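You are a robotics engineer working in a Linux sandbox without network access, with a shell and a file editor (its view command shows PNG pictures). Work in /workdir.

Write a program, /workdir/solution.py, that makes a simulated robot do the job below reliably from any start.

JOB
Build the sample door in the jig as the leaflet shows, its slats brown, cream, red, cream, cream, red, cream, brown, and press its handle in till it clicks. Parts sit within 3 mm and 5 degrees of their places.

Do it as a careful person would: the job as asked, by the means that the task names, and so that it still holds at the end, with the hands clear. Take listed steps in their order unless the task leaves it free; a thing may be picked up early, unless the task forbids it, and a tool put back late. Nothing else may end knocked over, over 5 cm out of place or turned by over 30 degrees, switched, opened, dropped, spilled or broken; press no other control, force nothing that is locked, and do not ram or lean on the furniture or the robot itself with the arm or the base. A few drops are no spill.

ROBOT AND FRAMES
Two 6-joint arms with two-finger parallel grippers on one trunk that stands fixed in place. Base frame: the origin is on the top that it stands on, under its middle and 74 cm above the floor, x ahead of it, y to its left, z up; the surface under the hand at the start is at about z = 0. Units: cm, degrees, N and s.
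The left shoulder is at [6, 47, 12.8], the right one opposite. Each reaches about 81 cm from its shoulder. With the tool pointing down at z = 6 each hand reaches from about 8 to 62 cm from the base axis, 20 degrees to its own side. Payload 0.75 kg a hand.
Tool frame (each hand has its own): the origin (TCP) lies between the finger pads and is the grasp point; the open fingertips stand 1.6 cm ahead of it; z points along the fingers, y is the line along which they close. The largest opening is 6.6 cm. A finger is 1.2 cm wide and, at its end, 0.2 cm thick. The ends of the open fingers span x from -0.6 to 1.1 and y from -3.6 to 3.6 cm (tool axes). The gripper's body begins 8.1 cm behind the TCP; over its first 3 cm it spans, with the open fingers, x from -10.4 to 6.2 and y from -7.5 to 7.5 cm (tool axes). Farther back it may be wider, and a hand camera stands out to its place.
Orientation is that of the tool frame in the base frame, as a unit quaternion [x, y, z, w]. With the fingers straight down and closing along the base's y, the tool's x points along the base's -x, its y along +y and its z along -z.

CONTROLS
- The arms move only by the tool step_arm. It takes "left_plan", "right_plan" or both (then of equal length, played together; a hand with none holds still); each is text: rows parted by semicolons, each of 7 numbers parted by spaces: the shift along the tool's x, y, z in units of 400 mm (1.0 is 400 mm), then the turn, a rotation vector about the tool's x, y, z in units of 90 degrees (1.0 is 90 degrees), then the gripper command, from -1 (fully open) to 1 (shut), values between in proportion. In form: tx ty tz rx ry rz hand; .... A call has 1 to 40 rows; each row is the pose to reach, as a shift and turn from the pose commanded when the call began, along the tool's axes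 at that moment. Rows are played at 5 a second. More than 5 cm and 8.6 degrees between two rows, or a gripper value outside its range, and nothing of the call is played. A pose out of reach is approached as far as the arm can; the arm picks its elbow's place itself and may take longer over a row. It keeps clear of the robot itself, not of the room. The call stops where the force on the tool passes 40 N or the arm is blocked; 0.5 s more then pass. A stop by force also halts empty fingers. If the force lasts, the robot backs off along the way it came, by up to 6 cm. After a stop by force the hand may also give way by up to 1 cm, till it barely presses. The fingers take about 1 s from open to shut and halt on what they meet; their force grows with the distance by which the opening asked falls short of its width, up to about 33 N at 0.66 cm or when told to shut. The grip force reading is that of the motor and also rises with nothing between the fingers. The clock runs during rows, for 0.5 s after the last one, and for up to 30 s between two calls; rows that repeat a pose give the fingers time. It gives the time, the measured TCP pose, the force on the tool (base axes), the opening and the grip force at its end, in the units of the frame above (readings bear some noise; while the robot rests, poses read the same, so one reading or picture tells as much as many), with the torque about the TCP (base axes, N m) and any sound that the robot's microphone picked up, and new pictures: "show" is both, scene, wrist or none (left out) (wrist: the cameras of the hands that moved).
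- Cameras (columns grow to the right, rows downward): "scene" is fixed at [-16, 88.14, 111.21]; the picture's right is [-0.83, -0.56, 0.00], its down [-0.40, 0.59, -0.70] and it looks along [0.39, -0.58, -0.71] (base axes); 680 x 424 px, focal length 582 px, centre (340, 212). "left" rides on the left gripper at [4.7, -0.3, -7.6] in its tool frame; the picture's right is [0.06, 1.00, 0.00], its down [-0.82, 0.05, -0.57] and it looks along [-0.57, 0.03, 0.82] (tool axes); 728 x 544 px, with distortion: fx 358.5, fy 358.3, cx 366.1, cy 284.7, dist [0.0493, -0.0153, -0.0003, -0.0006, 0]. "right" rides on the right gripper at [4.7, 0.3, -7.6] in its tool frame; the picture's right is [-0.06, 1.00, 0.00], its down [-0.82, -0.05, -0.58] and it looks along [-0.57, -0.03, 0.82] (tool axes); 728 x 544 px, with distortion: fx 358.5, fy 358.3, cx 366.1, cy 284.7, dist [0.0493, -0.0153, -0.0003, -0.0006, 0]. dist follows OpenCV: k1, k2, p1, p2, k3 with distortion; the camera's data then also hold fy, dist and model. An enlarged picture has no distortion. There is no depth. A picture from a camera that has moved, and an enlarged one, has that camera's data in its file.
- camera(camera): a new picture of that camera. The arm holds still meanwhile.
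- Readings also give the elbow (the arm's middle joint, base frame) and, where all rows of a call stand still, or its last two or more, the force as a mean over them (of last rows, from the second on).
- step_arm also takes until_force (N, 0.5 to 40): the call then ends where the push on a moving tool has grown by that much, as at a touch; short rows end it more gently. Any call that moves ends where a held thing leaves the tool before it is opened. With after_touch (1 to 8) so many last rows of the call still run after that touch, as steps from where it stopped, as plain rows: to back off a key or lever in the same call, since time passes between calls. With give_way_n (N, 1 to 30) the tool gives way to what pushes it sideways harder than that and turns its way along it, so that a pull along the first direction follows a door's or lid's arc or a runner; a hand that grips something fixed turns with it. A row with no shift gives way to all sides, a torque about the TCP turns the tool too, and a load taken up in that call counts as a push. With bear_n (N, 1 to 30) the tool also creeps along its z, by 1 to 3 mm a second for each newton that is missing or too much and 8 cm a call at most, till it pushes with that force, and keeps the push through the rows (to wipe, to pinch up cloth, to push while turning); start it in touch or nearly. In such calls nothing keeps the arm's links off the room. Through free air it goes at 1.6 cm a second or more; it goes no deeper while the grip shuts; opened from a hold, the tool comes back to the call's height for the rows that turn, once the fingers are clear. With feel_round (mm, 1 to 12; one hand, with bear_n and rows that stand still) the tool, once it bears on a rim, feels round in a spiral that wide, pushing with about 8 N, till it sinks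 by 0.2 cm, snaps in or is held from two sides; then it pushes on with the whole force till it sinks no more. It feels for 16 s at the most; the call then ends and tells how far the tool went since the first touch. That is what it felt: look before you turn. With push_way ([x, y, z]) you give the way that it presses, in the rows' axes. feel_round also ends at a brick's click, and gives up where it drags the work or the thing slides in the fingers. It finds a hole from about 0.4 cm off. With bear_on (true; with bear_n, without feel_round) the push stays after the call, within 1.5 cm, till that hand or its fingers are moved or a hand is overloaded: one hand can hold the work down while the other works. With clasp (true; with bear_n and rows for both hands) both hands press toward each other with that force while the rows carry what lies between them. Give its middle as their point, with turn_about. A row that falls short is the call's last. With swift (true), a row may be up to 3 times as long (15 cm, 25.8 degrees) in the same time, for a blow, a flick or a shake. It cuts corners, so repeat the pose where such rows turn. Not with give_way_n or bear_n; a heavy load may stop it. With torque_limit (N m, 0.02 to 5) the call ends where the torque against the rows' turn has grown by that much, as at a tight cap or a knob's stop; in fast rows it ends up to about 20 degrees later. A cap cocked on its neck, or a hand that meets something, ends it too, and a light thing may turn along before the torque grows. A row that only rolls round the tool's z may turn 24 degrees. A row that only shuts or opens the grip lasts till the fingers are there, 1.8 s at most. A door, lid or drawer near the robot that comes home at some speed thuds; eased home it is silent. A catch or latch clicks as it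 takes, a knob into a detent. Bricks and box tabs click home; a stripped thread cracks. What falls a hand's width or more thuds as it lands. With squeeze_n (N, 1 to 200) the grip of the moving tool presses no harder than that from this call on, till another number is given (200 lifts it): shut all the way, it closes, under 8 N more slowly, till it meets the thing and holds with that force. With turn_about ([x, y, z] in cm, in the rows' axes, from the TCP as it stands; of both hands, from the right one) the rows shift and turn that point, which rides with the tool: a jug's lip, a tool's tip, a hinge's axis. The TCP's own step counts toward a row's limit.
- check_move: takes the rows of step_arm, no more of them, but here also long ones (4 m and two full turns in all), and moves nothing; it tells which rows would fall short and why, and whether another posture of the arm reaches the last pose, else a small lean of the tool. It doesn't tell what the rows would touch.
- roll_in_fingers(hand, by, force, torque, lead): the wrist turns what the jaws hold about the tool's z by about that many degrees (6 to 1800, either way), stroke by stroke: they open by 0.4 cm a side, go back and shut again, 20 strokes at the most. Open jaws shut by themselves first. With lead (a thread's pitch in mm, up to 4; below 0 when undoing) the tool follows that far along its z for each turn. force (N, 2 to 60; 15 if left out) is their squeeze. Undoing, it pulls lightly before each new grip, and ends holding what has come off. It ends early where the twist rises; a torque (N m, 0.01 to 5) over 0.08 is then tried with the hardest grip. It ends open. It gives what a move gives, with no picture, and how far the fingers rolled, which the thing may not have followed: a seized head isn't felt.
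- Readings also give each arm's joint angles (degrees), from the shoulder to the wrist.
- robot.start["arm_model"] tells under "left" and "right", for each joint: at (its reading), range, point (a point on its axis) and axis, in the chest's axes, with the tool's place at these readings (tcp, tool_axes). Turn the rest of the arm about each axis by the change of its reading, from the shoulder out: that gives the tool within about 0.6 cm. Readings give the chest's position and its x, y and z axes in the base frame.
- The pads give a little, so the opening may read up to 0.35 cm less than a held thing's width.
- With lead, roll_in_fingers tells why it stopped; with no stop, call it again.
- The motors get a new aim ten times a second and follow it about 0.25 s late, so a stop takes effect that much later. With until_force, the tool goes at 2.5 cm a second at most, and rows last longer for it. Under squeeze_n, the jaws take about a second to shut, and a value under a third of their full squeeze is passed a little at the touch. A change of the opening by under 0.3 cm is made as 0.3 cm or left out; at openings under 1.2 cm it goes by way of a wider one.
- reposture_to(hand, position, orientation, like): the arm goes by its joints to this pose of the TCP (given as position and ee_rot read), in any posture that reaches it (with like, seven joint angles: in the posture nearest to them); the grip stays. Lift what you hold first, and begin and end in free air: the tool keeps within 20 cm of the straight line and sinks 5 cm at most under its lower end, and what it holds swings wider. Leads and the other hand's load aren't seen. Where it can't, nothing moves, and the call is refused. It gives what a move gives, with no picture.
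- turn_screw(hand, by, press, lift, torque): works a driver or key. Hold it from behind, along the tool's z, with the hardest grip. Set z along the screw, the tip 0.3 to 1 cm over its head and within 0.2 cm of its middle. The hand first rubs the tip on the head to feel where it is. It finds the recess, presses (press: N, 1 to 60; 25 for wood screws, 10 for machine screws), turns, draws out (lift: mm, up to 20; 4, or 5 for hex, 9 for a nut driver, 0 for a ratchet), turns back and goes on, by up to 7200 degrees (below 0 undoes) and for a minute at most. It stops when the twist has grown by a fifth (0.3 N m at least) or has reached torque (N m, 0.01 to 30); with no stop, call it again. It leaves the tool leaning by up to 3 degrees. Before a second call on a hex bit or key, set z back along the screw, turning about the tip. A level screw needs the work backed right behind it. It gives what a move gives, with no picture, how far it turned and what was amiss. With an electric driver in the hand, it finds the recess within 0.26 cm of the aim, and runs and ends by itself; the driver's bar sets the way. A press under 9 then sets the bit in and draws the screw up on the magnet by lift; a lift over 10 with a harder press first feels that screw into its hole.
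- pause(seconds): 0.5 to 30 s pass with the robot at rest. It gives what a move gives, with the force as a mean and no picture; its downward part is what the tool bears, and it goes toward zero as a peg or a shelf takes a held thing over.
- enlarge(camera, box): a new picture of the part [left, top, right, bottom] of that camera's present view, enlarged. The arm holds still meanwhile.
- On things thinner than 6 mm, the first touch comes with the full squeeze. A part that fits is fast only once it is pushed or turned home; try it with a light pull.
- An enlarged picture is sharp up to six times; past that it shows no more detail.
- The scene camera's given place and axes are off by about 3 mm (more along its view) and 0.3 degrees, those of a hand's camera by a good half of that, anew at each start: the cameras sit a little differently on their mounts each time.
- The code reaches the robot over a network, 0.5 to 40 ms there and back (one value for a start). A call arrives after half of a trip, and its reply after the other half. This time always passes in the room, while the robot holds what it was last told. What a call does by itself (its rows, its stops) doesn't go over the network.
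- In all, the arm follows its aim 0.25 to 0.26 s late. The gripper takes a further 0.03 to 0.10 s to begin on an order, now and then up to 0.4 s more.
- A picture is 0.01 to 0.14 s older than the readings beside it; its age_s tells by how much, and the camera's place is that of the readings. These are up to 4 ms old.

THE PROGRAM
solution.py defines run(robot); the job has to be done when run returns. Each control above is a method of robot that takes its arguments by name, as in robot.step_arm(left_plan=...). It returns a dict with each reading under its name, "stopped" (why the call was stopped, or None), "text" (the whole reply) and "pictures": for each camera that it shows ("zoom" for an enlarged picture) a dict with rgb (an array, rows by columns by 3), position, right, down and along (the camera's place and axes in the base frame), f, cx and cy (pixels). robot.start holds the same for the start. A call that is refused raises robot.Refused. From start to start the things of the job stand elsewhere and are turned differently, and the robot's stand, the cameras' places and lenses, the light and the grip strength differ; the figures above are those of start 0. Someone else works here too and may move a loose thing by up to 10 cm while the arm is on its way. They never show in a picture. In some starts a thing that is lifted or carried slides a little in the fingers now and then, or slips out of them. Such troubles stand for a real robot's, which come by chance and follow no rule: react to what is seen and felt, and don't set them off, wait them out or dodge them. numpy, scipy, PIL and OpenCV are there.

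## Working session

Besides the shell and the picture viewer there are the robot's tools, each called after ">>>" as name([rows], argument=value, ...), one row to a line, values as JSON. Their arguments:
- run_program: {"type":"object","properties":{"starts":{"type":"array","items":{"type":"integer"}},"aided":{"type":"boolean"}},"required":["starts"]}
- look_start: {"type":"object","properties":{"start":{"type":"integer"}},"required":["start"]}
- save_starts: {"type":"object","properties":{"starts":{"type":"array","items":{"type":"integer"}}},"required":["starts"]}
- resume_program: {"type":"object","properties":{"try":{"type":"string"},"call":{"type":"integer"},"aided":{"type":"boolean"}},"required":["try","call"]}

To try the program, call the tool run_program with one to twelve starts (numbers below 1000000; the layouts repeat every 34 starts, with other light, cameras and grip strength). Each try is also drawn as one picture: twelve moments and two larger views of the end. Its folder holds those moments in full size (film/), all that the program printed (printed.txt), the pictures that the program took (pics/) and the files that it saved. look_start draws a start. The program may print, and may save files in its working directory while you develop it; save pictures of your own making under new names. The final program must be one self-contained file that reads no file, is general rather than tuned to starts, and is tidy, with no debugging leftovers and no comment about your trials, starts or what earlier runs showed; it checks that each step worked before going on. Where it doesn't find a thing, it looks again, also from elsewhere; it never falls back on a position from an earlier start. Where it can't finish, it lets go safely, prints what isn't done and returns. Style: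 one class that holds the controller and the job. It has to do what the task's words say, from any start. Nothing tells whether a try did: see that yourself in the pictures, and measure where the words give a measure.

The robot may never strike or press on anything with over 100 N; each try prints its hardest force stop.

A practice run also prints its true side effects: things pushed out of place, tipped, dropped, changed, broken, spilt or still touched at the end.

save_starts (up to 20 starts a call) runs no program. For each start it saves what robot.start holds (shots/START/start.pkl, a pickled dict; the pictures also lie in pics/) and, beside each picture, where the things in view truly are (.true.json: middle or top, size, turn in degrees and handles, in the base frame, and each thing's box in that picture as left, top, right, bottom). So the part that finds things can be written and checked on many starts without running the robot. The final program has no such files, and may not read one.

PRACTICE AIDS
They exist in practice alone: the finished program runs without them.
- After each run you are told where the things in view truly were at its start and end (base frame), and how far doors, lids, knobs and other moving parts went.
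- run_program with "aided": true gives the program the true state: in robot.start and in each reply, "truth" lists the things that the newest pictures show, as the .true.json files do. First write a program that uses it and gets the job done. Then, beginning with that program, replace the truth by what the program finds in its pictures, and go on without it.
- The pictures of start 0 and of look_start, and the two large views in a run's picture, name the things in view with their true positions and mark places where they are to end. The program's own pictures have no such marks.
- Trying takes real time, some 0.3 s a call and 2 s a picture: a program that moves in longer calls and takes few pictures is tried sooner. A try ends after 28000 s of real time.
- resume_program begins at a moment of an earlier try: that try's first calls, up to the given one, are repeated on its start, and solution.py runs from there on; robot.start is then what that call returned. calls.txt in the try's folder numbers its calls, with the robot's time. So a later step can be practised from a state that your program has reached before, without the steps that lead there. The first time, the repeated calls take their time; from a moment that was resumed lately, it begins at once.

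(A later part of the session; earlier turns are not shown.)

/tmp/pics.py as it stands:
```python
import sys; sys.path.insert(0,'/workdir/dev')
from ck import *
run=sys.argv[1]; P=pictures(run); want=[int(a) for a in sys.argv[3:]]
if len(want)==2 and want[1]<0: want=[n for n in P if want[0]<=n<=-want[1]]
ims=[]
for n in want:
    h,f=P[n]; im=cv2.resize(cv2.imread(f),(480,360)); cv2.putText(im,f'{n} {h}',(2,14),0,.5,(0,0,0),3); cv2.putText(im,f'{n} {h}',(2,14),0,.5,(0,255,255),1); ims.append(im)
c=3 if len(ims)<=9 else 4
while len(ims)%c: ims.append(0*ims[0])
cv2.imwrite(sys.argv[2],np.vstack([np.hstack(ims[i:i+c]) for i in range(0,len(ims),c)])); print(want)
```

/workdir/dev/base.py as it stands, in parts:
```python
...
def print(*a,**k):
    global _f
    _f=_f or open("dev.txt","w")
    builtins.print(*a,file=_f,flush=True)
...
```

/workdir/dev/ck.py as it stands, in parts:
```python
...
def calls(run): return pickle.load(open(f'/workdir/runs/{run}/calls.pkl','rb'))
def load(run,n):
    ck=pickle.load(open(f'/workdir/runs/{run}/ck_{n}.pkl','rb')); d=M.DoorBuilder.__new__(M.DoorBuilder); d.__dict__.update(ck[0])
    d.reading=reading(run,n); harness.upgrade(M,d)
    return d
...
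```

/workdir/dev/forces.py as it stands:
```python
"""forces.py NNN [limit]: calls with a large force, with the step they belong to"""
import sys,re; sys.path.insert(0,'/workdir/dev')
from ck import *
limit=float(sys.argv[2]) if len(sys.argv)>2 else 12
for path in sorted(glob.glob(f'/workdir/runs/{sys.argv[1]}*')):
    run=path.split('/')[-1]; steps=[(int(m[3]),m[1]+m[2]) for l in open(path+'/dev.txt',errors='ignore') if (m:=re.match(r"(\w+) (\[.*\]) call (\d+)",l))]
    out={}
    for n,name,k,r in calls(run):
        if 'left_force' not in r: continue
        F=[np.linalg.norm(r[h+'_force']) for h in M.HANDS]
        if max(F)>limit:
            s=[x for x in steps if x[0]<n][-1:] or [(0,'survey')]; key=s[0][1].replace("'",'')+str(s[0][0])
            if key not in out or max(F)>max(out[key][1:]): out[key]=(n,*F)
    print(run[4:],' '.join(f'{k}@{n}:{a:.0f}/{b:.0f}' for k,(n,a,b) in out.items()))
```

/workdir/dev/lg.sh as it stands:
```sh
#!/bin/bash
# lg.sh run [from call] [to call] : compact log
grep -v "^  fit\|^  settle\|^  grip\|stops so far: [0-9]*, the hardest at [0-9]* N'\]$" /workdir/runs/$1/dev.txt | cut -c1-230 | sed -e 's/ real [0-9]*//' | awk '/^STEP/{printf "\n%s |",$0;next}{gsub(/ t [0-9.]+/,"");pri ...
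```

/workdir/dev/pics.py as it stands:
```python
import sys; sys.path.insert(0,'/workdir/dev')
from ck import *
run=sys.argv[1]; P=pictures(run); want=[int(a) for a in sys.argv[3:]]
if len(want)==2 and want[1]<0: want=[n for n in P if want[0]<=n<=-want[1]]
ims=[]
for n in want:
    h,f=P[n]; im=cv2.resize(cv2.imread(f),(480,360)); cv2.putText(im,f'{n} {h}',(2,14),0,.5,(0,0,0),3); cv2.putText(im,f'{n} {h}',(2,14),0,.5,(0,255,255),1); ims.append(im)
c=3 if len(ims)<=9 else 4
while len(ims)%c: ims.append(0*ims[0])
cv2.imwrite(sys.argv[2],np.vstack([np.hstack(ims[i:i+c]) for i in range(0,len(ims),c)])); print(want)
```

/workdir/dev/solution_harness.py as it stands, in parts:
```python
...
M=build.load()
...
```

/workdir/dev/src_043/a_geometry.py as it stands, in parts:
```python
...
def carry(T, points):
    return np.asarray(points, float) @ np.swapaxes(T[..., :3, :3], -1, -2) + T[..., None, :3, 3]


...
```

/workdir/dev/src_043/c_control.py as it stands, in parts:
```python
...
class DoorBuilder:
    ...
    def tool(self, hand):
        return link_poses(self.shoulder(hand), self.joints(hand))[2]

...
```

```bash
cd /workdir/dev; cat > /tmp/t103.py <<'E'
import sys; sys.path.insert(0,'/workdir/dev')
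from ck import *
run='043_start103'; C=calls(run)
for ck,ns in((106,(111,113,114)),(115,(126,128,129)),(764,(770,772,773)),(774,(784,786,787,789))):
    d=load(run,ck)
    for n,name,k,r in C:
        if n in ns and 'right_position' in r:
            d.reading=r; T=d.tool('right'); w=r['right_grip_width']
            tips=M.carry(T,[(x,y*w/2,1.6) for x in(.1,1.1) for y in(-1,1)])
            print(n,T[:3,3],'z',T[:3,2],'y',T[:3,1],'w',w,'tips z',tips[:,2],'hand low',M.carry(T,M.HAND_CORNERS)[:,2].min().round(2),'F',r['right_force'],r['right_torque'])
            if r['stopped']: print('   ',k['right_plan'][:400])
E
python /tmp/t103.py; python forces.py 043 25;python forces.py 039 25
```

```text
111 [  5.72 -29.1    3.45] z [ 0.38 -0.43 -0.82] y [-0.74 -0.67  0.  ] w 6.59 tips z [2.19 2.21 2.76 2.78] hand low 4.7 F [-0.9, 1.3, -1.2] [-0.03, 0.02, -0.03]
113 [  6.07 -29.47   2.45] z [ 0.38 -0.41 -0.83] y [-0.71 -0.71  0.03] w 6.56 tips z [1.1  1.26 1.65 1.82] hand low 4.0 F [-0.4, 2.3, 5.4] [-0.09, 0.24, -0.03]
    -0.002020 0.003809 0.023837 -0.005155 0.012772 -0.010781 -1.000000;-0.002292 0.004643 0.040638 -0.005292 0.012776 -0.008137 -1.000000;-0.002561 0.005493 0.057439 -0.005477 0.012756 -0.008830 -1.000000;-0.002828 0.006360 0.074238 -0.005675 0.012724 -0.009525 -1.000000
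114 [  6.1  -29.6    2.56] z [ 0.38 -0.42 -0.83] y [-0.71 -0.71  0.03] w 6.59 tips z [1.19 1.39 1.76 1.95] hand low 3.97 F [-1.1, 1.6, -1.9] [0.09, 0.05, 0.0]
126 [  6.12 -29.5    3.77] z [ 0.47 -0.54 -0.7 ] y [ 0.75  0.66 -0.01] w 6.59 tips z [2.6  2.55 1.89 1.84] hand low 4.48 F [-0.7, 0.1, 1.0] [-0.06, -0.06, 0.0]
128 [  6.57 -30.42   3.03] z [ 0.49 -0.47 -0.74] y [0.71 0.7  0.03] w 6.56 tips z [1.69 1.86 1.02 1.19] hand low 4.2 F [-1.0, 0.8, 5.1] [-0.02, 0.18, -0.03]
    -0.007109 0.001806 0.000257 -0.021998 0.025741 0.013689 -1.000000;-0.009773 -0.001340 0.009435 -0.037074 0.040119 0.023563 -1.000000;-0.006039 -0.001812 0.036099 -0.031901 0.027634 0.020560 -1.000000;-0.004703 -0.001642 0.052908 -0.031807 0.027606 0.019852 -1.000000;-0.003368 -0.001489 0.069722 -0.031700 0.027590 0.019138 -1.000000
129 [  6.61 -30.57   3.21] z [ 0.49 -0.47 -0.73] y [0.71 0.7  0.02] w 6.59 tips z [1.9  2.04 1.22 1.36] hand low 4.29 F [-0.1, 1.2, -1.6] [0.09, 0.02, 0.02]
start103 pick[handle]799@804:1/27
start104 
start105 pick[handle]797@803:3/28
start106 
start107 
start108 
start109 
start110 
start111 
start112 
start113 
start114 
start100 
start101 
start102 
start91 pick[slat]560@567:26/3
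start92 
start93 
start94 
start95 
start96 
start97 press[handle]830@849:1/37 press[handle]1036@1055:2/37
start98 
start99 Traceback (most recent call last):
  File "/tmp/t103.py", line 5, in <module>
    d=load(run,ck)
  File "/workdir/dev/ck.py", line 6, in load
    ck=pickle.load(open(f'/workdir/runs/{run}/ck_{n}.pkl','rb')); d=M.DoorBuilder.__new__(M.DoorBuilder); d.__dict__.update(ck[0])
                   ~~~~^^^^^^^^^^^^^^^^^^^^^^^^^^^^^^^^^^^^^^^^
FileNotFoundError: [Errno 2] No such file or directory: '/workdir/runs/043_start103/ck_764.pkl'
```

View /tmp/m1.png

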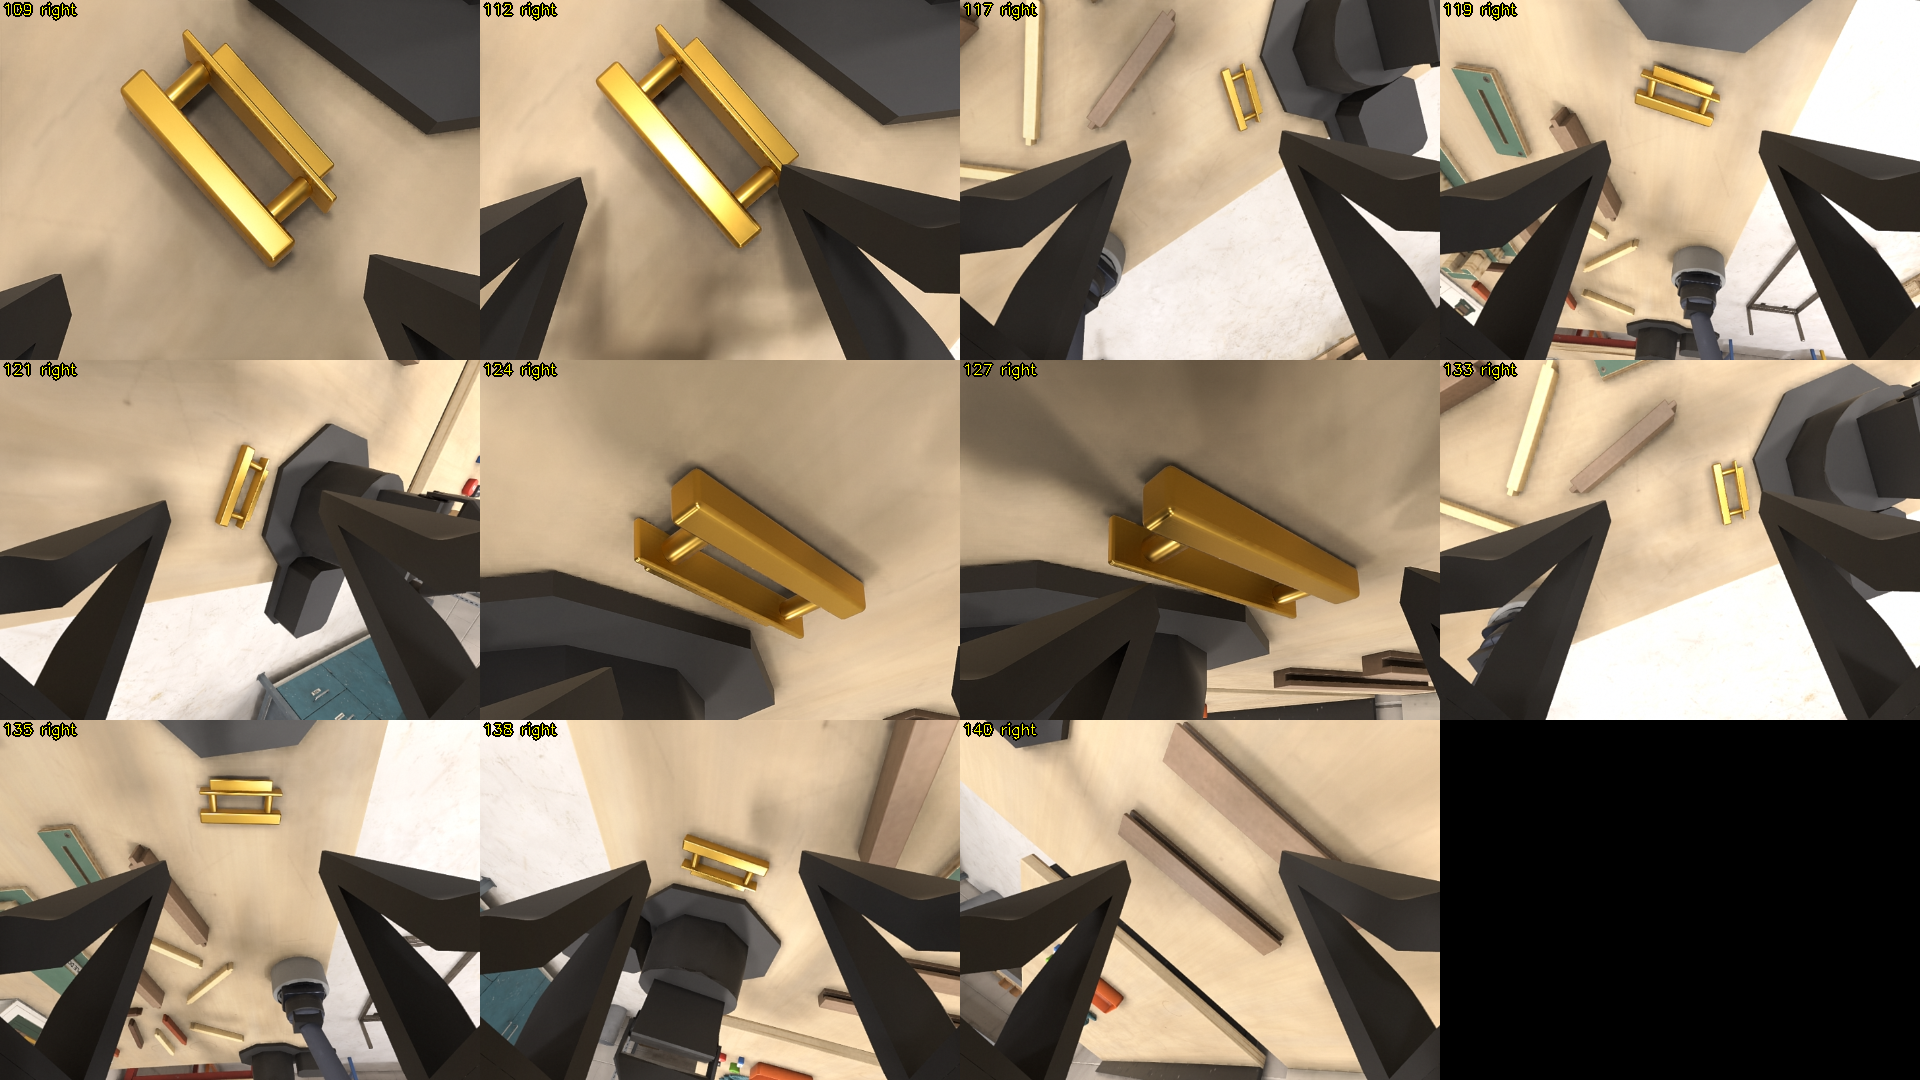

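```bash
cd /workdir/dev; ./lg.sh 043_start103 | sed 's/ *trace locate[^;]*;//g' | tail -14 | cut -c1-400; sed -i 's/((106,(111,113,114)),(115,(126,128,129)),(764,(770,772,773)),(774,(784,786,787,789)))/((774,(770,772,773)),(774,(784,786,787,789)))/' /tmp/t103.py; python /tmp/t103.py; python pics.py 043_start103 /tmp/m1.png 755 -806
```

```text
STEP 11 right call 650 t 1038.4 | watch ['slat'] call 651;   trace thread 0 [ 7.77  0.03 -1.32 -8.23  0.14 -1.36] [-2.15 -0.15 -0.4 ];
STEP 12 None call 668 t 1063.6 | confirm [] call 668;   heights [-0.01 -0.07];
STEP 12 None call 669 t 1063.6 | pick ['slotted rail'] call 669;
STEP 12 right call 683 t 1082.0 | hand_over ['right'] call 684;
STEP 12 left call 701 t 1102.5 | watch ['slotted rail'] call 702;   trace thread 0 [ 8.15 -0.31 -0.6  -7.85 -0.02 -0.54] [-0.55  0.21 -1.05];   trace thread 1 [ 8.17 -0.1  -0.52 -7.83 -0.03 -0.19] [-0.44  1.18 -0.25];   trace thread 2 [ 8.18 -0.06 -2.11 -7.82  0.07 -2.34] [ 0.71 -0.85 -0.46];
STEP 13 None call 745 t 1152.8 | confirm [] call 745;   heights [-0.09 -0.13];
STEP 13 None call 746 t 1152.8 | drag ['handle'] call 746;
STEP 13 None call 756 t 1173.8 | examine [] call 758; step_aside ['left'] call 760; pick ['handle'] call 764;   STOP right call 772 [ 21.   7. 139.  24.  69.  27.] [ 19. -33.   2.] stopped in row 5 (right hand): the force on the tool passed its limit at 43 N (the readings are from after the stop); the commanded pose is now the measured on; PRINT Part 14: the right hand doesn't get to the handle.;
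STEP 13 None call 774 t 1215.3 | examine [] call 776; pick ['handle'] call 780;   STOP right call 790 [  21.    1.  136.   25.   83. -152.] [ 17. -33.   7.] stopped in row 6 (right hand): the held thing left the tool; the commanded pose is now the measured one ['stopped in row 6 (right hand): the held thing l; PRINT Part 14: the handle has slipped out of the right hand.;
STEP 13 None call 791 t 1245.7 | examine [] call 794; pick ['handle'] call 799;
STEP 13 right call 808 t 1276.2 | watch ['handle'] call 809;   STOP right call 811 [ 40. -11. 124. -56.  64. -56.] [ 39. -37.  19.] stopped in row 25 (right hand): the held thing left the tool; the commanded pose is now the measured one ['heard: thud', 'stopped in row 25 (right hand): the h; PRINT Part 14: the right arm was stopped on its way.;
STEP 13 None call 812 t 1286.6 | examine [] call 815; pick ['handle'] call 820;
STEP 13 right call 830 t 1314.6 | watch ['handle'] call 831;   trace thread 0 [ 2.97  0.16 -0.69 -3.03  0.15 -0.69] [0.89 0.02 0.1 ];
STEP 14 None call 850 t 1343.1 | confirm [] call 850;   heights [0.12 0.15]; press ['handle'] call 851;   heights [-0.13  0.15];   trace press 0.0 2.0 -0.32 False;   trace press 0.5 4.6 -0.3 False;   trace press 1.0 5.9 -0.24 False;   trace press 1.5 9.4 -0.22 False;   trace press 2.0 11.1 -0.2 False;   trace press 2.5 13.8 -0.22 False;   trace press 3.0 15.0 -0.18 False;   note ['heard: snap'];  
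770 [ 19.83 -33.81   3.39] z [-0.54  0.19 -0.82] y [0.33 0.94 0.  ] w 2.35 tips z [2.13 2.13 2.7  2.7 ] hand low 4.7 F [0.4, 1.0, -0.7] [0.01, -0.01, -0.02]
772 [ 18.95 -33.43   1.71] z [-0.57  0.22 -0.79] y [ 0.37  0.93 -0.  ] w 2.35 tips z [0.51 0.5  1.13 1.12] hand low 2.2 F [0.5, 0.7, -1.3] [-0.02, -0.06, -0.03]
    -0.004494 -0.005244 0.018407 0.002001 0.028079 0.002006 0.303030;-0.006682 -0.007743 0.027139 -0.003201 0.045906 0.002725 0.303030;-0.006841 -0.004632 0.045154 -0.003236 0.042684 0.000066 0.303030;-0.005829 -0.003741 0.061957 -0.003428 0.042994 -0.000351 0.303030;-0.004797 -0.002843 0.078759 -0.003640 0.043320 -0.000766 0.303030
773 [ 18.77 -33.56   1.84] z [-0.58  0.22 -0.78] y [ 0.37  0.93 -0.01] w 2.35 tips z [0.66 0.64 1.29 1.26] hand low 2.14 F [0.6, 1.5, -1.5] [0.01, -0.07, -0.01]
784 [ 19.26 -33.76   3.75] z [-0.67  0.23 -0.71] y [-0.33 -0.94  0.  ] w 2.24 tips z [2.54 2.54 1.84 1.84] hand low 4.55 F [0.7, -0.3, 1.1] [-0.04, 0.08, 0.02]
786 [ 17.55 -33.11   1.91] z [-0.67  0.25 -0.7 ] y [-0.34 -0.94 -0.01] w 2.24 tips z [ 0.72  0.71  0.01 -0.  ] hand low 2.62 F [2.4, 1.0, 4.8] [-0.13, 0.04, 0.07]
787 [ 17.53 -33.06   1.89] z [-0.67  0.24 -0.7 ] y [-0.33 -0.94 -0.  ] w 2.24 tips z [ 0.69  0.69 -0.02 -0.02] hand low 2.63 F [-0.9, 0.2, 11.4] [-0.08, -0.02, -0.06]
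789 [ 17.45 -33.17   1.89] z [-0.67  0.23 -0.71] y [-0.32 -0.95  0.  ] w 1.11 tips z [ 0.68  0.69 -0.02 -0.02] hand low 2.64 F [-2.5, -2.0, 5.6] [-0.05, 0.06, -0.09]
[758, 760, 764, 767, 771, 776, 778, 780, 783, 785, 794, 797, 799, 801, 803]
```

```bash
cd /workdir; wc -l src/*; cat src/a_geometry.py
```

```text
   398 src/a_geometry.py
   367 src/b_vision.py
   408 src/c_control.py
   244 src/d_survey.py
   194 src/e_grasp.py
   270 src/f_take.py
   354 src/g_seat.py
  2235 total
"""Builds the slatted sample door in its jig and presses its handle in.

Lengths are in cm and angles in degrees. A pose is a 4 x 4 matrix; most helpers also take stacks of them.
A part's own frame lies in its middle, with x along it, y through its thickness and z across its height.
"""
import itertools
from collections import Counter
from contextlib import suppress
from functools import cache
from types import SimpleNamespace as Record

import cv2
import numpy as np
from scipy.linalg import block_diag
from scipy.ndimage import maximum_filter
from scipy.spatial.transform import Rotation


# ---------------------------------------------------------------- geometry

def shift(x, y, z):
    T = np.tile(np.eye(4), np.broadcast(x, y, z).shape + (1, 1))
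    T[..., 0, 3], T[..., 1, 3], T[..., 2, 3] = x, y, z
    return T


def turn(axis, angle):
    """A turn about the axis "x", "y" or "z"."""
    i, j = {"x": (1, 2), "y": (2, 0), "z": (0, 1)}[axis]
    angle = np.radians(angle)
    T = np.tile(np.eye(4), angle.shape + (1, 1))
    T[..., i, i] = T[..., j, j] = np.cos(angle)
    T[..., j, i], T[..., i, j] = np.sin(angle), -np.sin(angle)
    return T


def pose_of(step):
    """The pose of six numbers: a shift and a rotation vector."""
    step = np.array(step, float)
    T = shift(step[..., 0], step[..., 1], step[..., 2])
    turns = Rotation.from_rotvec(step[..., 3:].reshape(-1, 3), degrees=True).as_matrix()
    T[..., :3, :3] = turns.reshape(T[..., :3, :3].shape)
    return T


def step_of(T):
    turns = Rotation.from_matrix(T[..., :3, :3].reshape(-1, 3, 3)).as_rotvec(degrees=True)
    return np.concatenate([T[..., :3, 3], turns.reshape(T[..., :3, 3].shape)], -1)


def frame(position, axes):
    T = shift(*position)
    T[:3, :3] = Rotation.from_matrix(np.column_stack(axes)).as_matrix()
    return T


def inverse(T):
    return np.linalg.inv(T)


def carry(T, points):
    return np.asarray(points, float) @ np.swapaxes(T[..., :3, :3], -1, -2) + T[..., None, :3, 3]


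def length(vectors):
    return np.linalg.norm(vectors, axis=-1)


def among(thing, things):
    return any(thing is other for other in things)


def unit(vectors):
    return vectors / np.maximum(length(vectors), 1e-9)[..., None]


def heading_of(vectors):
    return np.degrees(np.arctan2(vectors[..., 1], vectors[..., 0]))


def footing(pose):
    """The level frame on the bench right under a pose."""
    return shift(*pose[:2, 3], 0) @ turn("z", heading_of(pose[:3, 0]))


def apart(A, B):
    """The distance and the angle between two poses."""
    step = step_of(inverse(A) @ B)
    return length(step[..., :3]), length(step[..., 3:])


def between(A, B, shares):
    return A @ pose_of(np.multiply.outer(shares, step_of(inverse(A) @ B)))


def box(x, y, z):
    """A box as its low and high corner; a single number stands for the span from minus to plus that."""
    return np.array([sorted(s) if np.ndim(s) else (-s, s) for s in (x, y, z)], float).T


def mirrored(boxes, axis):
    boxes = np.array(boxes).reshape(-1, 2, 3)
    return np.concatenate([boxes, np.sort(boxes * (1 - 2 * np.eye(3)["xyz".index(axis)]), axis=1)])


def corners(bounds):
    return np.array(list(itertools.product(*bounds.T)))


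def spheres_in(boxes):
    """Spheres (x, y, z, radius) that roughly fill these boxes."""
    spheres = []
    for low, high in boxes:
        radius = (high - low).min() / 2
        spans = [np.linspace(a + radius, b - radius, 1 + int(np.ceil((b - a - 2.2 * radius) / max(1.5 * radius, 0.9))))
                 for a, b in zip(low, high)]
        spheres += [(*centre, 1.15 * radius) for centre in itertools.product(*spans)]
    return np.array(spheres)


def edge_sites(boxes, spacing):
    """Short pieces of the edges of a union of boxes: middle, half span, outward direction and edge number."""
    cuts = [np.unique(np.r_[boxes[:, :, k].ravel().round(4), -1e3, 1e3]) for k in range(3)]
    cells = np.stack(np.meshgrid(*[(c[1:] + c[:-1]) / 2 for c in cuts], indexing="ij"), -1)[..., None, :]
    filled = ((cells > boxes[:, 0]) & (cells < boxes[:, 1])).all(-1).any(-1)
    sites = []
    for a, b, c in ((0, 1, 2), (1, 2, 0), (2, 0, 1)):
        grid = filled.transpose(a, b, c)
        for j, k in np.ndindex(grid.shape[1] - 1, grid.shape[2] - 1):
            first = 0
            for around, run in itertools.groupby(map(tuple, grid[:, j:j + 2, k:k + 2].reshape(-1, 4))):
                last = first + len(list(run))
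                start, span, first = cuts[a][first], cuts[a][last] - cuts[a][first], last
                if sum(around) % 2 == 0 or span < 0.25:
                    continue
                count, edge = int(np.ceil(span / spacing)), len(sites)
                for n in range(count):
                    site = np.zeros((3, 3))
                    site[0, [a, b, c]] = start + span * (n + 0.5) / count, cuts[b][j + 1], cuts[c][k + 1]
                    site[1, a] = 0.36 * span / count
                    site[2, [b, c]] = np.array(around) @ [(1, 1), (1, -1), (-1, 1), (-1, -1)]
                    site[0] -= site[2] * BEVEL * (sum(around) == 1)
                    sites.append((*site.ravel(), edge, sum(around)))
    sites = np.array(sites)
    return Record(middle=sites[:, :3], half=sites[:, 3:6], out=sites[:, 6:9], edge=sites[:, 9].astype(int),
                  convex=sites[:, 10] == 1)


def top_spots(boxes, up, count=48):
    """Points spread over what shows of a union of boxes from the side up."""
    low, high, axis = boxes[:, 0].min(0), boxes[:, 1].max(0), np.argmax(np.abs(up))
    spots = low + (high - low) * (np.arange(4 * count)[:, None] * (0.618034, 0.754878, 0.56984) % 1)
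    over = np.delete((spots[:, None] > boxes[:, 0] + 0.2) & (spots[:, None] < boxes[:, 1] - 0.2), axis, -1).all(-1)
    spots[:, axis] = up[axis] * np.where(over, (up[axis] * boxes[:, :, axis]).max(1), -np.inf).max(1)
    return spots[over.any(1)][:count]


def shape(*groups, flips="", spacing=1.5, hollow=0.0):
    """A rigid shape made of boxes.

    flips names the axes about which half a turn leaves it as it is; hollow is half the length of a slot in its top.
    """
    boxes = np.concatenate([np.reshape(group, (-1, 2, 3)) for group in groups])
    bounds = np.array([boxes[:, 0].min(0), boxes[:, 1].max(0)])
    tops = {up: top_spots(boxes, up) for up in ((0, 0, 1), (0, 0, -1), (0, 1, 0), (0, -1, 0))}
    return Record(boxes=boxes, bounds=bounds, half=bounds[1], sites=edge_sites(boxes, spacing), hollow=hollow,
                  spheres=spheres_in([bounds]), tops={up: spots for up, spots in tops.items() if len(spots)},
                  flips=np.array([np.eye(4)] + [turn(axis, 180) for axis in flips]))


def top_of(model, pose):
    return model.tops[max(model.tops, key=lambda up: pose[2, :3] @ up)]


def solids(pairs):
    """Packs pairs of a pose and its boxes for tests on all the boxes at once."""
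    pairs = [(T, np.reshape(boxes, (-1, 2, 3))) for T, boxes in pairs]
    boxes = np.concatenate([boxes for _, boxes in pairs])
    poses = np.concatenate([np.tile(T, (len(boxes), 1, 1)) for T, boxes in pairs]) @ shift(*boxes.mean(1).T)
    half = (boxes[:, 1] - boxes[:, 0]) / 2
    return Record(into=inverse(poses)[:, :3].astype(np.float32), half=half.astype(np.float32),
                  middle=poses[:, :3, 3], reach=np.einsum("mij,mj->mi", abs(poses[:, :3, :3]), half))


def into_solids(packed, points, chosen=slice(None)):
    """The points in the frame of each box, as (axis, box, point)."""
    into = packed.into[chosen].transpose(1, 0, 2)
    return into[..., :3] @ points.T.astype(np.float32) + into[..., 3:]


def gap_to(packed, centres, radii, limit=6.0):
    """For each row of spheres, its least distance from the boxes, up to the limit."""
    points, pad = centres.reshape(-1, 3), radii.max() + limit
    near = ((packed.middle + packed.reach > points.min(0) - pad)
            & (packed.middle - packed.reach < points.max(0) + pad)).all(1)
    beyond = np.maximum(abs(into_solids(packed, points, near)) - packed.half[near].T[..., None], 0)
    gaps = np.sqrt((beyond * beyond).sum(0).min(0, initial=1e4)).reshape(centres.shape[:-1]) - radii
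    return np.minimum(gaps.min(-1), limit)


def hidden(packed, points, eye):
    """Which points have a box between them and the eye."""
    start, end = into_solids(packed, points), into_solids(packed, eye[None])
    way = np.where(abs(end - start) < 1e-6, 1e-6, end - start)
    middle, span = -start / way, packed.half.T[..., None] / abs(way)
    enter, leave = (middle - span).max(0), (middle + span).min(0)
    return ((leave > np.maximum(enter, 0)) & (enter < 1) & (leave < 1)).any(0)


# ---------------------------------------------------------------- the job

BEVEL = 0.015
SHAPES = {
    "slat": shape(box(7.44, 0.65, 0.8), box(8.25, 0.3, 0.8), flips="xyz"),
    "rail": shape(box(7.46, 0.95, 1.5), box(8.25, 0.3, 1.5), flips="xyz"),
    "slotted rail": shape(box(7.46, 0.95, (-1.5, 0.3)), mirrored(box(7.46, (0.18, 0.95), 1.5), "y"),
                          mirrored([box((3.03, 7.46), 0.95, 1.5), box((3.03, 8.25), 0.3, 1.5)], "x"),
                          flips="z", hollow=3),
    "stile": shape(box(12, 0.95, (-1.6, 0.72)), mirrored(box(12, (0.35, 0.95), 1.6), "y"), flips="z", hollow=12),
    "handle": shape(box(4.2, 0.57, (0.9, 2.02)), box(4.0, 0.69, (-1.14, -0.87)), box(3.0, 0.15, (-2.05, -1.0)),
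                    mirrored(box((2.4, 3.2), 0.1, 1.0), "x"), flips="z", spacing=1.0),
    "stand": shape(mirrored(box(5, (0.25, 1.8), (0, 1.15)), "y"), mirrored(box((3.1, 5), 1.8, (0, 1.15)), "x"), flips="z"),
    "jig": shape(box(15, 4.95, (0, 0.82)), box(7.47, 3, (0, 3)), mirrored(box(13.5, (1.005, 3), (0, 3)), "y"),
                 mirrored([box((10.76, 13.5), 3, (0, 3)), box((10.76, 13), 2.15, (0, 6.85)),
                           *mirrored(box((9.15, 13), (1.005, 2.15), (0, 6.85)), "y")], "x"), spacing=2.0),
    "leaflet": shape(box(21, (0, 0.2), (0, 29.7)), spacing=3.0),
}
# How each thing may lie on the bench; the parts come in the first way and may fall into the others.
RESTS = {
    "slat": [shift(0, 0, 0.8), shift(0, 0, 0.65) @ turn("x", 90)],
    "rail": [shift(0, 0, 1.5), shift(0, 0, 0.95) @ turn("x", 90)],
    "slotted rail": [shift(0, 0, 1.5), shift(0, 0, 0.95) @ turn("x", 90), shift(0, 0, 1.5) @ turn("x", 180)],
    "stile": [shift(0, 0, 0.95) @ turn("x", 90), shift(0, 0, 1.6), shift(0, 0, 1.6) @ turn("x", 180)],
    "handle": [shift(0, 0, 0.67) @ turn("x", 92)],
    "stand": [np.eye(4)],
    "jig": [np.eye(4)],
    "leaflet": [turn("x", -27)],
}
# How a fallen part may rest on other things: by how much its lower end is raised, and its tilt.
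POSTURES = ((0, 0), (0, 6), (0, 13), (0, 22), (1.3, 0), (3, 0), (1.3, 10))
SLATS = ("brown", "cream", "red", "cream", "cream", "red", "cream", "brown")
STEPS = ([("stile", "oak")] * 2 + [("rail", "oak")] + [("slat", stuff) for stuff in SLATS[:4]] + [("rail", "oak")]
         + [("slat", stuff) for stuff in SLATS[4:]] + [("slotted rail", "oak"), ("handle", "brass")])
JIG_HULL = np.concatenate([[box(16.5, 4.95, (0, 0.9)), box(13.5, 3, (0, 3))],
                           mirrored(box((9.15, 13), 2.15, (0, 6.85)), "x")])
POCKET_MIDDLE, POCKET_FLOOR, POCKET_TOP, DECK, DOOR_TOP, HANDLE_RISE = 9.115, 0.82, 6.85, 3.0, 24.82, 1.15
LEDGES = (POCKET_FLOOR, SHAPES["stand"].half[2], DECK)
DOOR_HULL = box(12.2, 2.5, (0, DOOR_TOP + 1.5))
# How a part enters its opening, in the opening's frame: the corner of its foot that goes first, that corner's key
# poses (along, across, up, pitch, roll), the depth that shows it is in, what a camera must see and what it enlarges.
ENTRIES = {
    "stile": Record(corner=(1.6, 0.95), depth=0.8, sights=corners(box((-2.4, 4.1), 2.5, (-4, 7))),
                    window=box((-2.4, 4.1), 2.5, (-4, 7)),
                    keys=[(-0.45, -0.25, 0.6, 0, 9), (-0.45, -0.25, -0.13, 0, 9), (-0.45, 0.25, -0.18, 0, 9),
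                          (-0.45, 0.25, -0.7, 0, 7), (-0.45, 0.1, -1.3, -1, 3), (-0.45, 0, -1.9, -2, 0)]),
    "rail": Record(corner=(8, 0.3), depth=0.5, sights=np.vstack([corners(b) for b in mirrored(box((7, 11), 1.2, 1.5), "x")]),
                   window=box(11, 1.5, (-2, 4)),
                   keys=[(-0.3, -0.25, 0.5, 2.5, 8), (-0.3, -0.25, -0.15, 2.5, 8), (-0.3, 0.45, -0.45, 2.7, 8),
                         (0.2, 0, -0.5, 2.9, 8), (0.2, -0.25, -0.5, 2.7, 8), (0.2, -0.25, -0.5, 1.25, 8),
                         (0.2, 0.45, -0.6, 0.35, 7), (0, 0, -1.2, 0, 0)]),
    "handle": Record(corner=(3, 0.15), depth=0.25, sights=corners(box(4.5, 1, (0, 3))), window=box(7, 1.5, (-2, 5)),
                     keys=[(-0.5, -0.25, 0.5, 7, 12), (-0.5, -0.25, -0.15, 7, 12), (-0.5, 0.4, -0.35, 7, 12),
                           (-0.5, 0.1, -0.45, 7, 0), (0.35, 0, -0.45, 7, 0), (0.35, 0, -0.55, 0, 0), (-0.05, 0, -0.75, 0, 0)]),
}


# ---------------------------------------------------------------- the robot

HANDS = ("left", "right")
OTHER = {"left": "right", "right": "left"}
SIDE = {"left": 1, "right": -1}
ELBOW, FOREARM, WRIST = (5.955, 0, 30.0), 30.0, 19.98
JOINT_RANGE = np.array([(-172, -100, 24, -170, 8, -170), (172, 68, 172, 170, 122, 170)])
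OPEN = 6.6
UPPER_ARM_BOXES = np.array([box(3.5, 3.5, (-3, 27)), box((-3, 9), 3.5, (24, 33.5))])
FOREARM_BOXES = np.array([box(3, 3, (-3, 33))])
HAND_BOXES = np.array([box(1.8, 7.5, (-10.2, -7.5)), box((-3.8, 1.5), 2.2, (-13.5, -8.7)),
                       box((-11.5, -6.7), 2.2, (-13.8, -9.6)), box((-7, -3), 2.2, (-13.8, -11.5)),
                       box((1.7, 6.2), 1.2, (-9.7, -7.3)), box(3.7, 3.7, (-23, -13.5))])
HAND_KNOBS = np.array([(x, side * y, z, radius) for side in (-1, 1) for x, y, z, radius in (
    (0.6, 3.4, 1.4, 0.3), (0, 4.4, -3, 2.4), (0, 6.1, -8.5, 2.1), (5, 0, -8.5, 1.6), (-9.4, 0, -11.7, 2.6), (0, 0, -18, 4))])
BASE_BOXES = np.array([box(10.5, 10.5, (0, 3)), box((-19, 8.5), 4.5, (0, 8)), box(4.5, 8.5, (0, 8)), box(6.5, 6.5, (0, 8)),
                       box(5, 5, (0, 17))])
FURNITURE = np.concatenate([[box((-30, 6), 6, (0, 6)), box((-40, 4), 4.5, (0, 110))], mirrored(BASE_BOXES + (6, 47, 0), "y")])
TABLE = box(200, 200, (-50, 0))
UNSEEN_BACK = np.array([box((43, 150), 150, (0, 14)), box((50, 150), 150, (0, 28)), box((60, 150), 150, (0, 150))])


def shoulder_of(hand):
    return shift(6, 47 * SIDE[hand], 12.8)


def link_poses(shoulder, joints):
    """The poses of upper arm, forearm and tool."""
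    q = np.moveaxis(joints, -1, 0)
    upper = shoulder @ turn("z", q[0]) @ turn("y", q[1])
    fore = upper @ shift(*ELBOW) @ turn("y", q[2]) @ turn("z", q[3])
    return upper, fore, fore @ shift(0, 0, FOREARM) @ turn("y", q[4]) @ turn("z", q[5]) @ shift(0, 0, WRIST)


def joints_for(shoulder, tool):
    """The joint angles for a tool pose, elbow up; a pose beyond reach gives a stretched arm."""
    tool = inverse(shoulder) @ tool
    x, y, z = np.moveaxis(tool[..., :3, 3] - WRIST * tool[..., :3, 2], -1, 0)
    upper, far, lean = length(ELBOW), np.sqrt(x * x + y * y + z * z), np.arctan2(np.hypot(x, y), z)
    at_shoulder = np.arccos(np.clip((upper ** 2 + far ** 2 - FOREARM ** 2) / (2 * upper * far), -1, 1))
    at_wrist = np.arccos(np.clip((FOREARM ** 2 + far ** 2 - upper ** 2) / (2 * FOREARM * far), -1, 1))
    pan, lift, slope = np.degrees([np.arctan2(y, x), lean - at_shoulder - np.arctan2(ELBOW[0], ELBOW[2]),
                                   lean + at_wrist])
    rest = turn("y", -slope) @ turn("z", -pan) @ tool
    wrist = np.degrees([np.arctan2(rest[..., 1, 2], rest[..., 0, 2]), np.arccos(np.clip(rest[..., 2, 2], -1, 1)),
                        np.arctan2(rest[..., 2, 1], -rest[..., 2, 0])])
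    return np.stack([pan, lift, slope - lift, *wrist], -1)


def gap_to_box(points, bounds):
    return length(points - points.clip(*bounds))


def own_gap(joints):
    """How far the hand stays outside the zones that the robot keeps free around that arm's base and upper arm."""
    upper, _, tool = link_poses(shift(0, 0, 12.8), joints)
    knobs = carry(tool, HAND_KNOBS[:, :3])
    turret = np.hypot(np.maximum(length(knobs[..., :2]) - 6.2, 0), np.maximum(knobs[..., 2] - 4.1, 0)) - 6
    rest = np.minimum(gap_to_box(knobs, box((-13.8, 0), 5.2, 5.9)),
                      gap_to_box(carry(inverse(upper), knobs), box(0, 3, (0, 30)))) - 4.1
    return (np.minimum(turret, rest) - HAND_KNOBS[:, 3]).min(-1)


def load_gap(joints, part):
    """How far a held part stays from the arm that carries it."""
    upper, fore, tool = link_poses(np.eye(4), joints)
    centres, radii = carry(part.grasp, part.shape.spheres[:, :3]), part.shape.spheres[:, 3]
    return (np.minimum(gap_to_box(carry(inverse(upper) @ tool, centres), UPPER_ARM_BOXES[0]),
                       gap_to_box(carry(inverse(fore) @ tool, centres), FOREARM_BOXES[0])) - radii).min(-1)


def slack(joints):
    """How many degrees the nearest joint is from the end of its range, or the arm from folding onto itself."""
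    return np.minimum(np.minimum(joints - JOINT_RANGE[0], JOINT_RANGE[1] - joints).min(-1), 3 * own_gap(joints))


def gravity_load(joints):
    """The rough torque of the arm's own weight on each joint, in N m."""
    upper, fore, tool = link_poses(np.eye(4), joints)
    elbow, wrist = fore[..., :3, 3], tool[..., :3, 3] - WRIST * tool[..., :3, 2]
    hand = 9 * (tool @ [-0.8, 0, -10, 1])[..., :3]
    arm = hand + 7 * (elbow + wrist) / 2
    levers = [0 * hand, arm + 8 * elbow / 2, arm - 16 * elbow, hand - 9 * wrist, hand - 9 * wrist, hand - 9 * wrist]
    axes = [upper[..., :3, 1]] * 3 + [fore[..., :3, 2], fore[..., :3, 1], tool[..., :3, 2]]
    return np.stack([(np.cross(lever, [0, 0, -0.01]) * axis).sum(-1) for lever, axis in zip(levers, axes)], -1)


def finger_boxes(opening):
    """Both tapering fingers and their sliders, as slices."""
    slices = [box((0.1 - 0.424 * b, 1.1 + 0.273 * b), (0, min(0.15 + 0.33 * b, 2)), (1.6 - b, 1.6 - a))
              for a, b in itertools.pairwise((0, 0.7, 1.5, 2.5, 3.6, 5, 7))] + [box(2.2, (0.5, 2.7), (-8, -5.4))]
    return mirrored(np.array(slices) + (0, opening / 2, 0), "y")


def finger_spheres(opening):
    spheres = []
    for back in (0.2, 0.6, 1.2, 2, 3, 4.2, 5.6, 7, 8.5):
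        wide = min(back, 6.6)
        radius, low, high = min(0.12 + 0.17 * back, 1.3), 0.1 - 0.424 * wide, 1.1 + 0.273 * wide
        spheres += [(x, side * (opening / 2 + radius), 1.6 - back, radius * (1 + 0.04 * back))
                    for x in np.linspace(low + radius, high - radius, 3) for side in (-1, 1)]
    return np.array(spheres)


ARM_SPHERES = [spheres_in(boxes) + (0, 0, 0, 0.3) for boxes in (UPPER_ARM_BOXES[1:], FOREARM_BOXES, HAND_BOXES)]

HAND_CORNERS = np.concatenate([corners(bounds) for bounds in HAND_BOXES])
# The roll and skew of the hand against a part that it picks up, in the order in which they are tried.
TWISTS = [[(0, 0)], [(-15, 0), (15, 0)], [(-28, 0), (28, 0)], [(0, -20), (0, 20)], [(0, -38), (0, 38)],
          list(itertools.product((-20, 20), (-35, 35)))]


@cache
def grasps_for(kind):
    """The ways to hold a part, as tool poses in its frame: from which side, at which spot and with what lean.

    Plans made with these keep a margin, since a part never comes to lie in the hand quite as planned.
    """
    grasps, handle = [], kind == "handle"
    half, middle = (np.array([4.2, 0.6, 0.6]), shift(0, 0, 1.45)) if handle else (SHAPES[kind].half, np.eye(4))
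    packed, hand = solids([(np.eye(4), SHAPES[kind].bounds)]), ARM_SPHERES[2]
    for side in range(4):
        spots = {"stile": range(-8, 9, 2), "handle": [(-3, 0, 3), (-1, 0, 1), (), (-1, 0, 1)][side]}.get(
            kind, (-5, -4, -3, -1, 0, 1, 3, 4, 5))
        width, depth = 2 * half[1 + side % 2], min(half[2 - side % 2] - 0.22, 0.75)
        for spot, lean, flip in itertools.product(spots, (-45, -35, -25, -12, 0, 12, 25, 35, 45), (0, 180)):
            pose = (middle @ turn("x", 90 * side) @ shift(spot, 0, -depth) @ turn("y", lean)
                    @ shift(-0.5 * np.sign(lean), 0, 0) @ turn("x", 180) @ turn("z", flip) @ shift(-0.6, 0, -1.6))
            if gap_to(packed, carry(pose, hand[:, :3]), hand[:, 3]) > 0.3:
                grasps.append(Record(pose=pose, middle=middle, side=side, spot=spot, lean=lean, width=width,
                                     spare=1.1 if handle and side % 2 else 2.3, margin=1))
    return grasps
```

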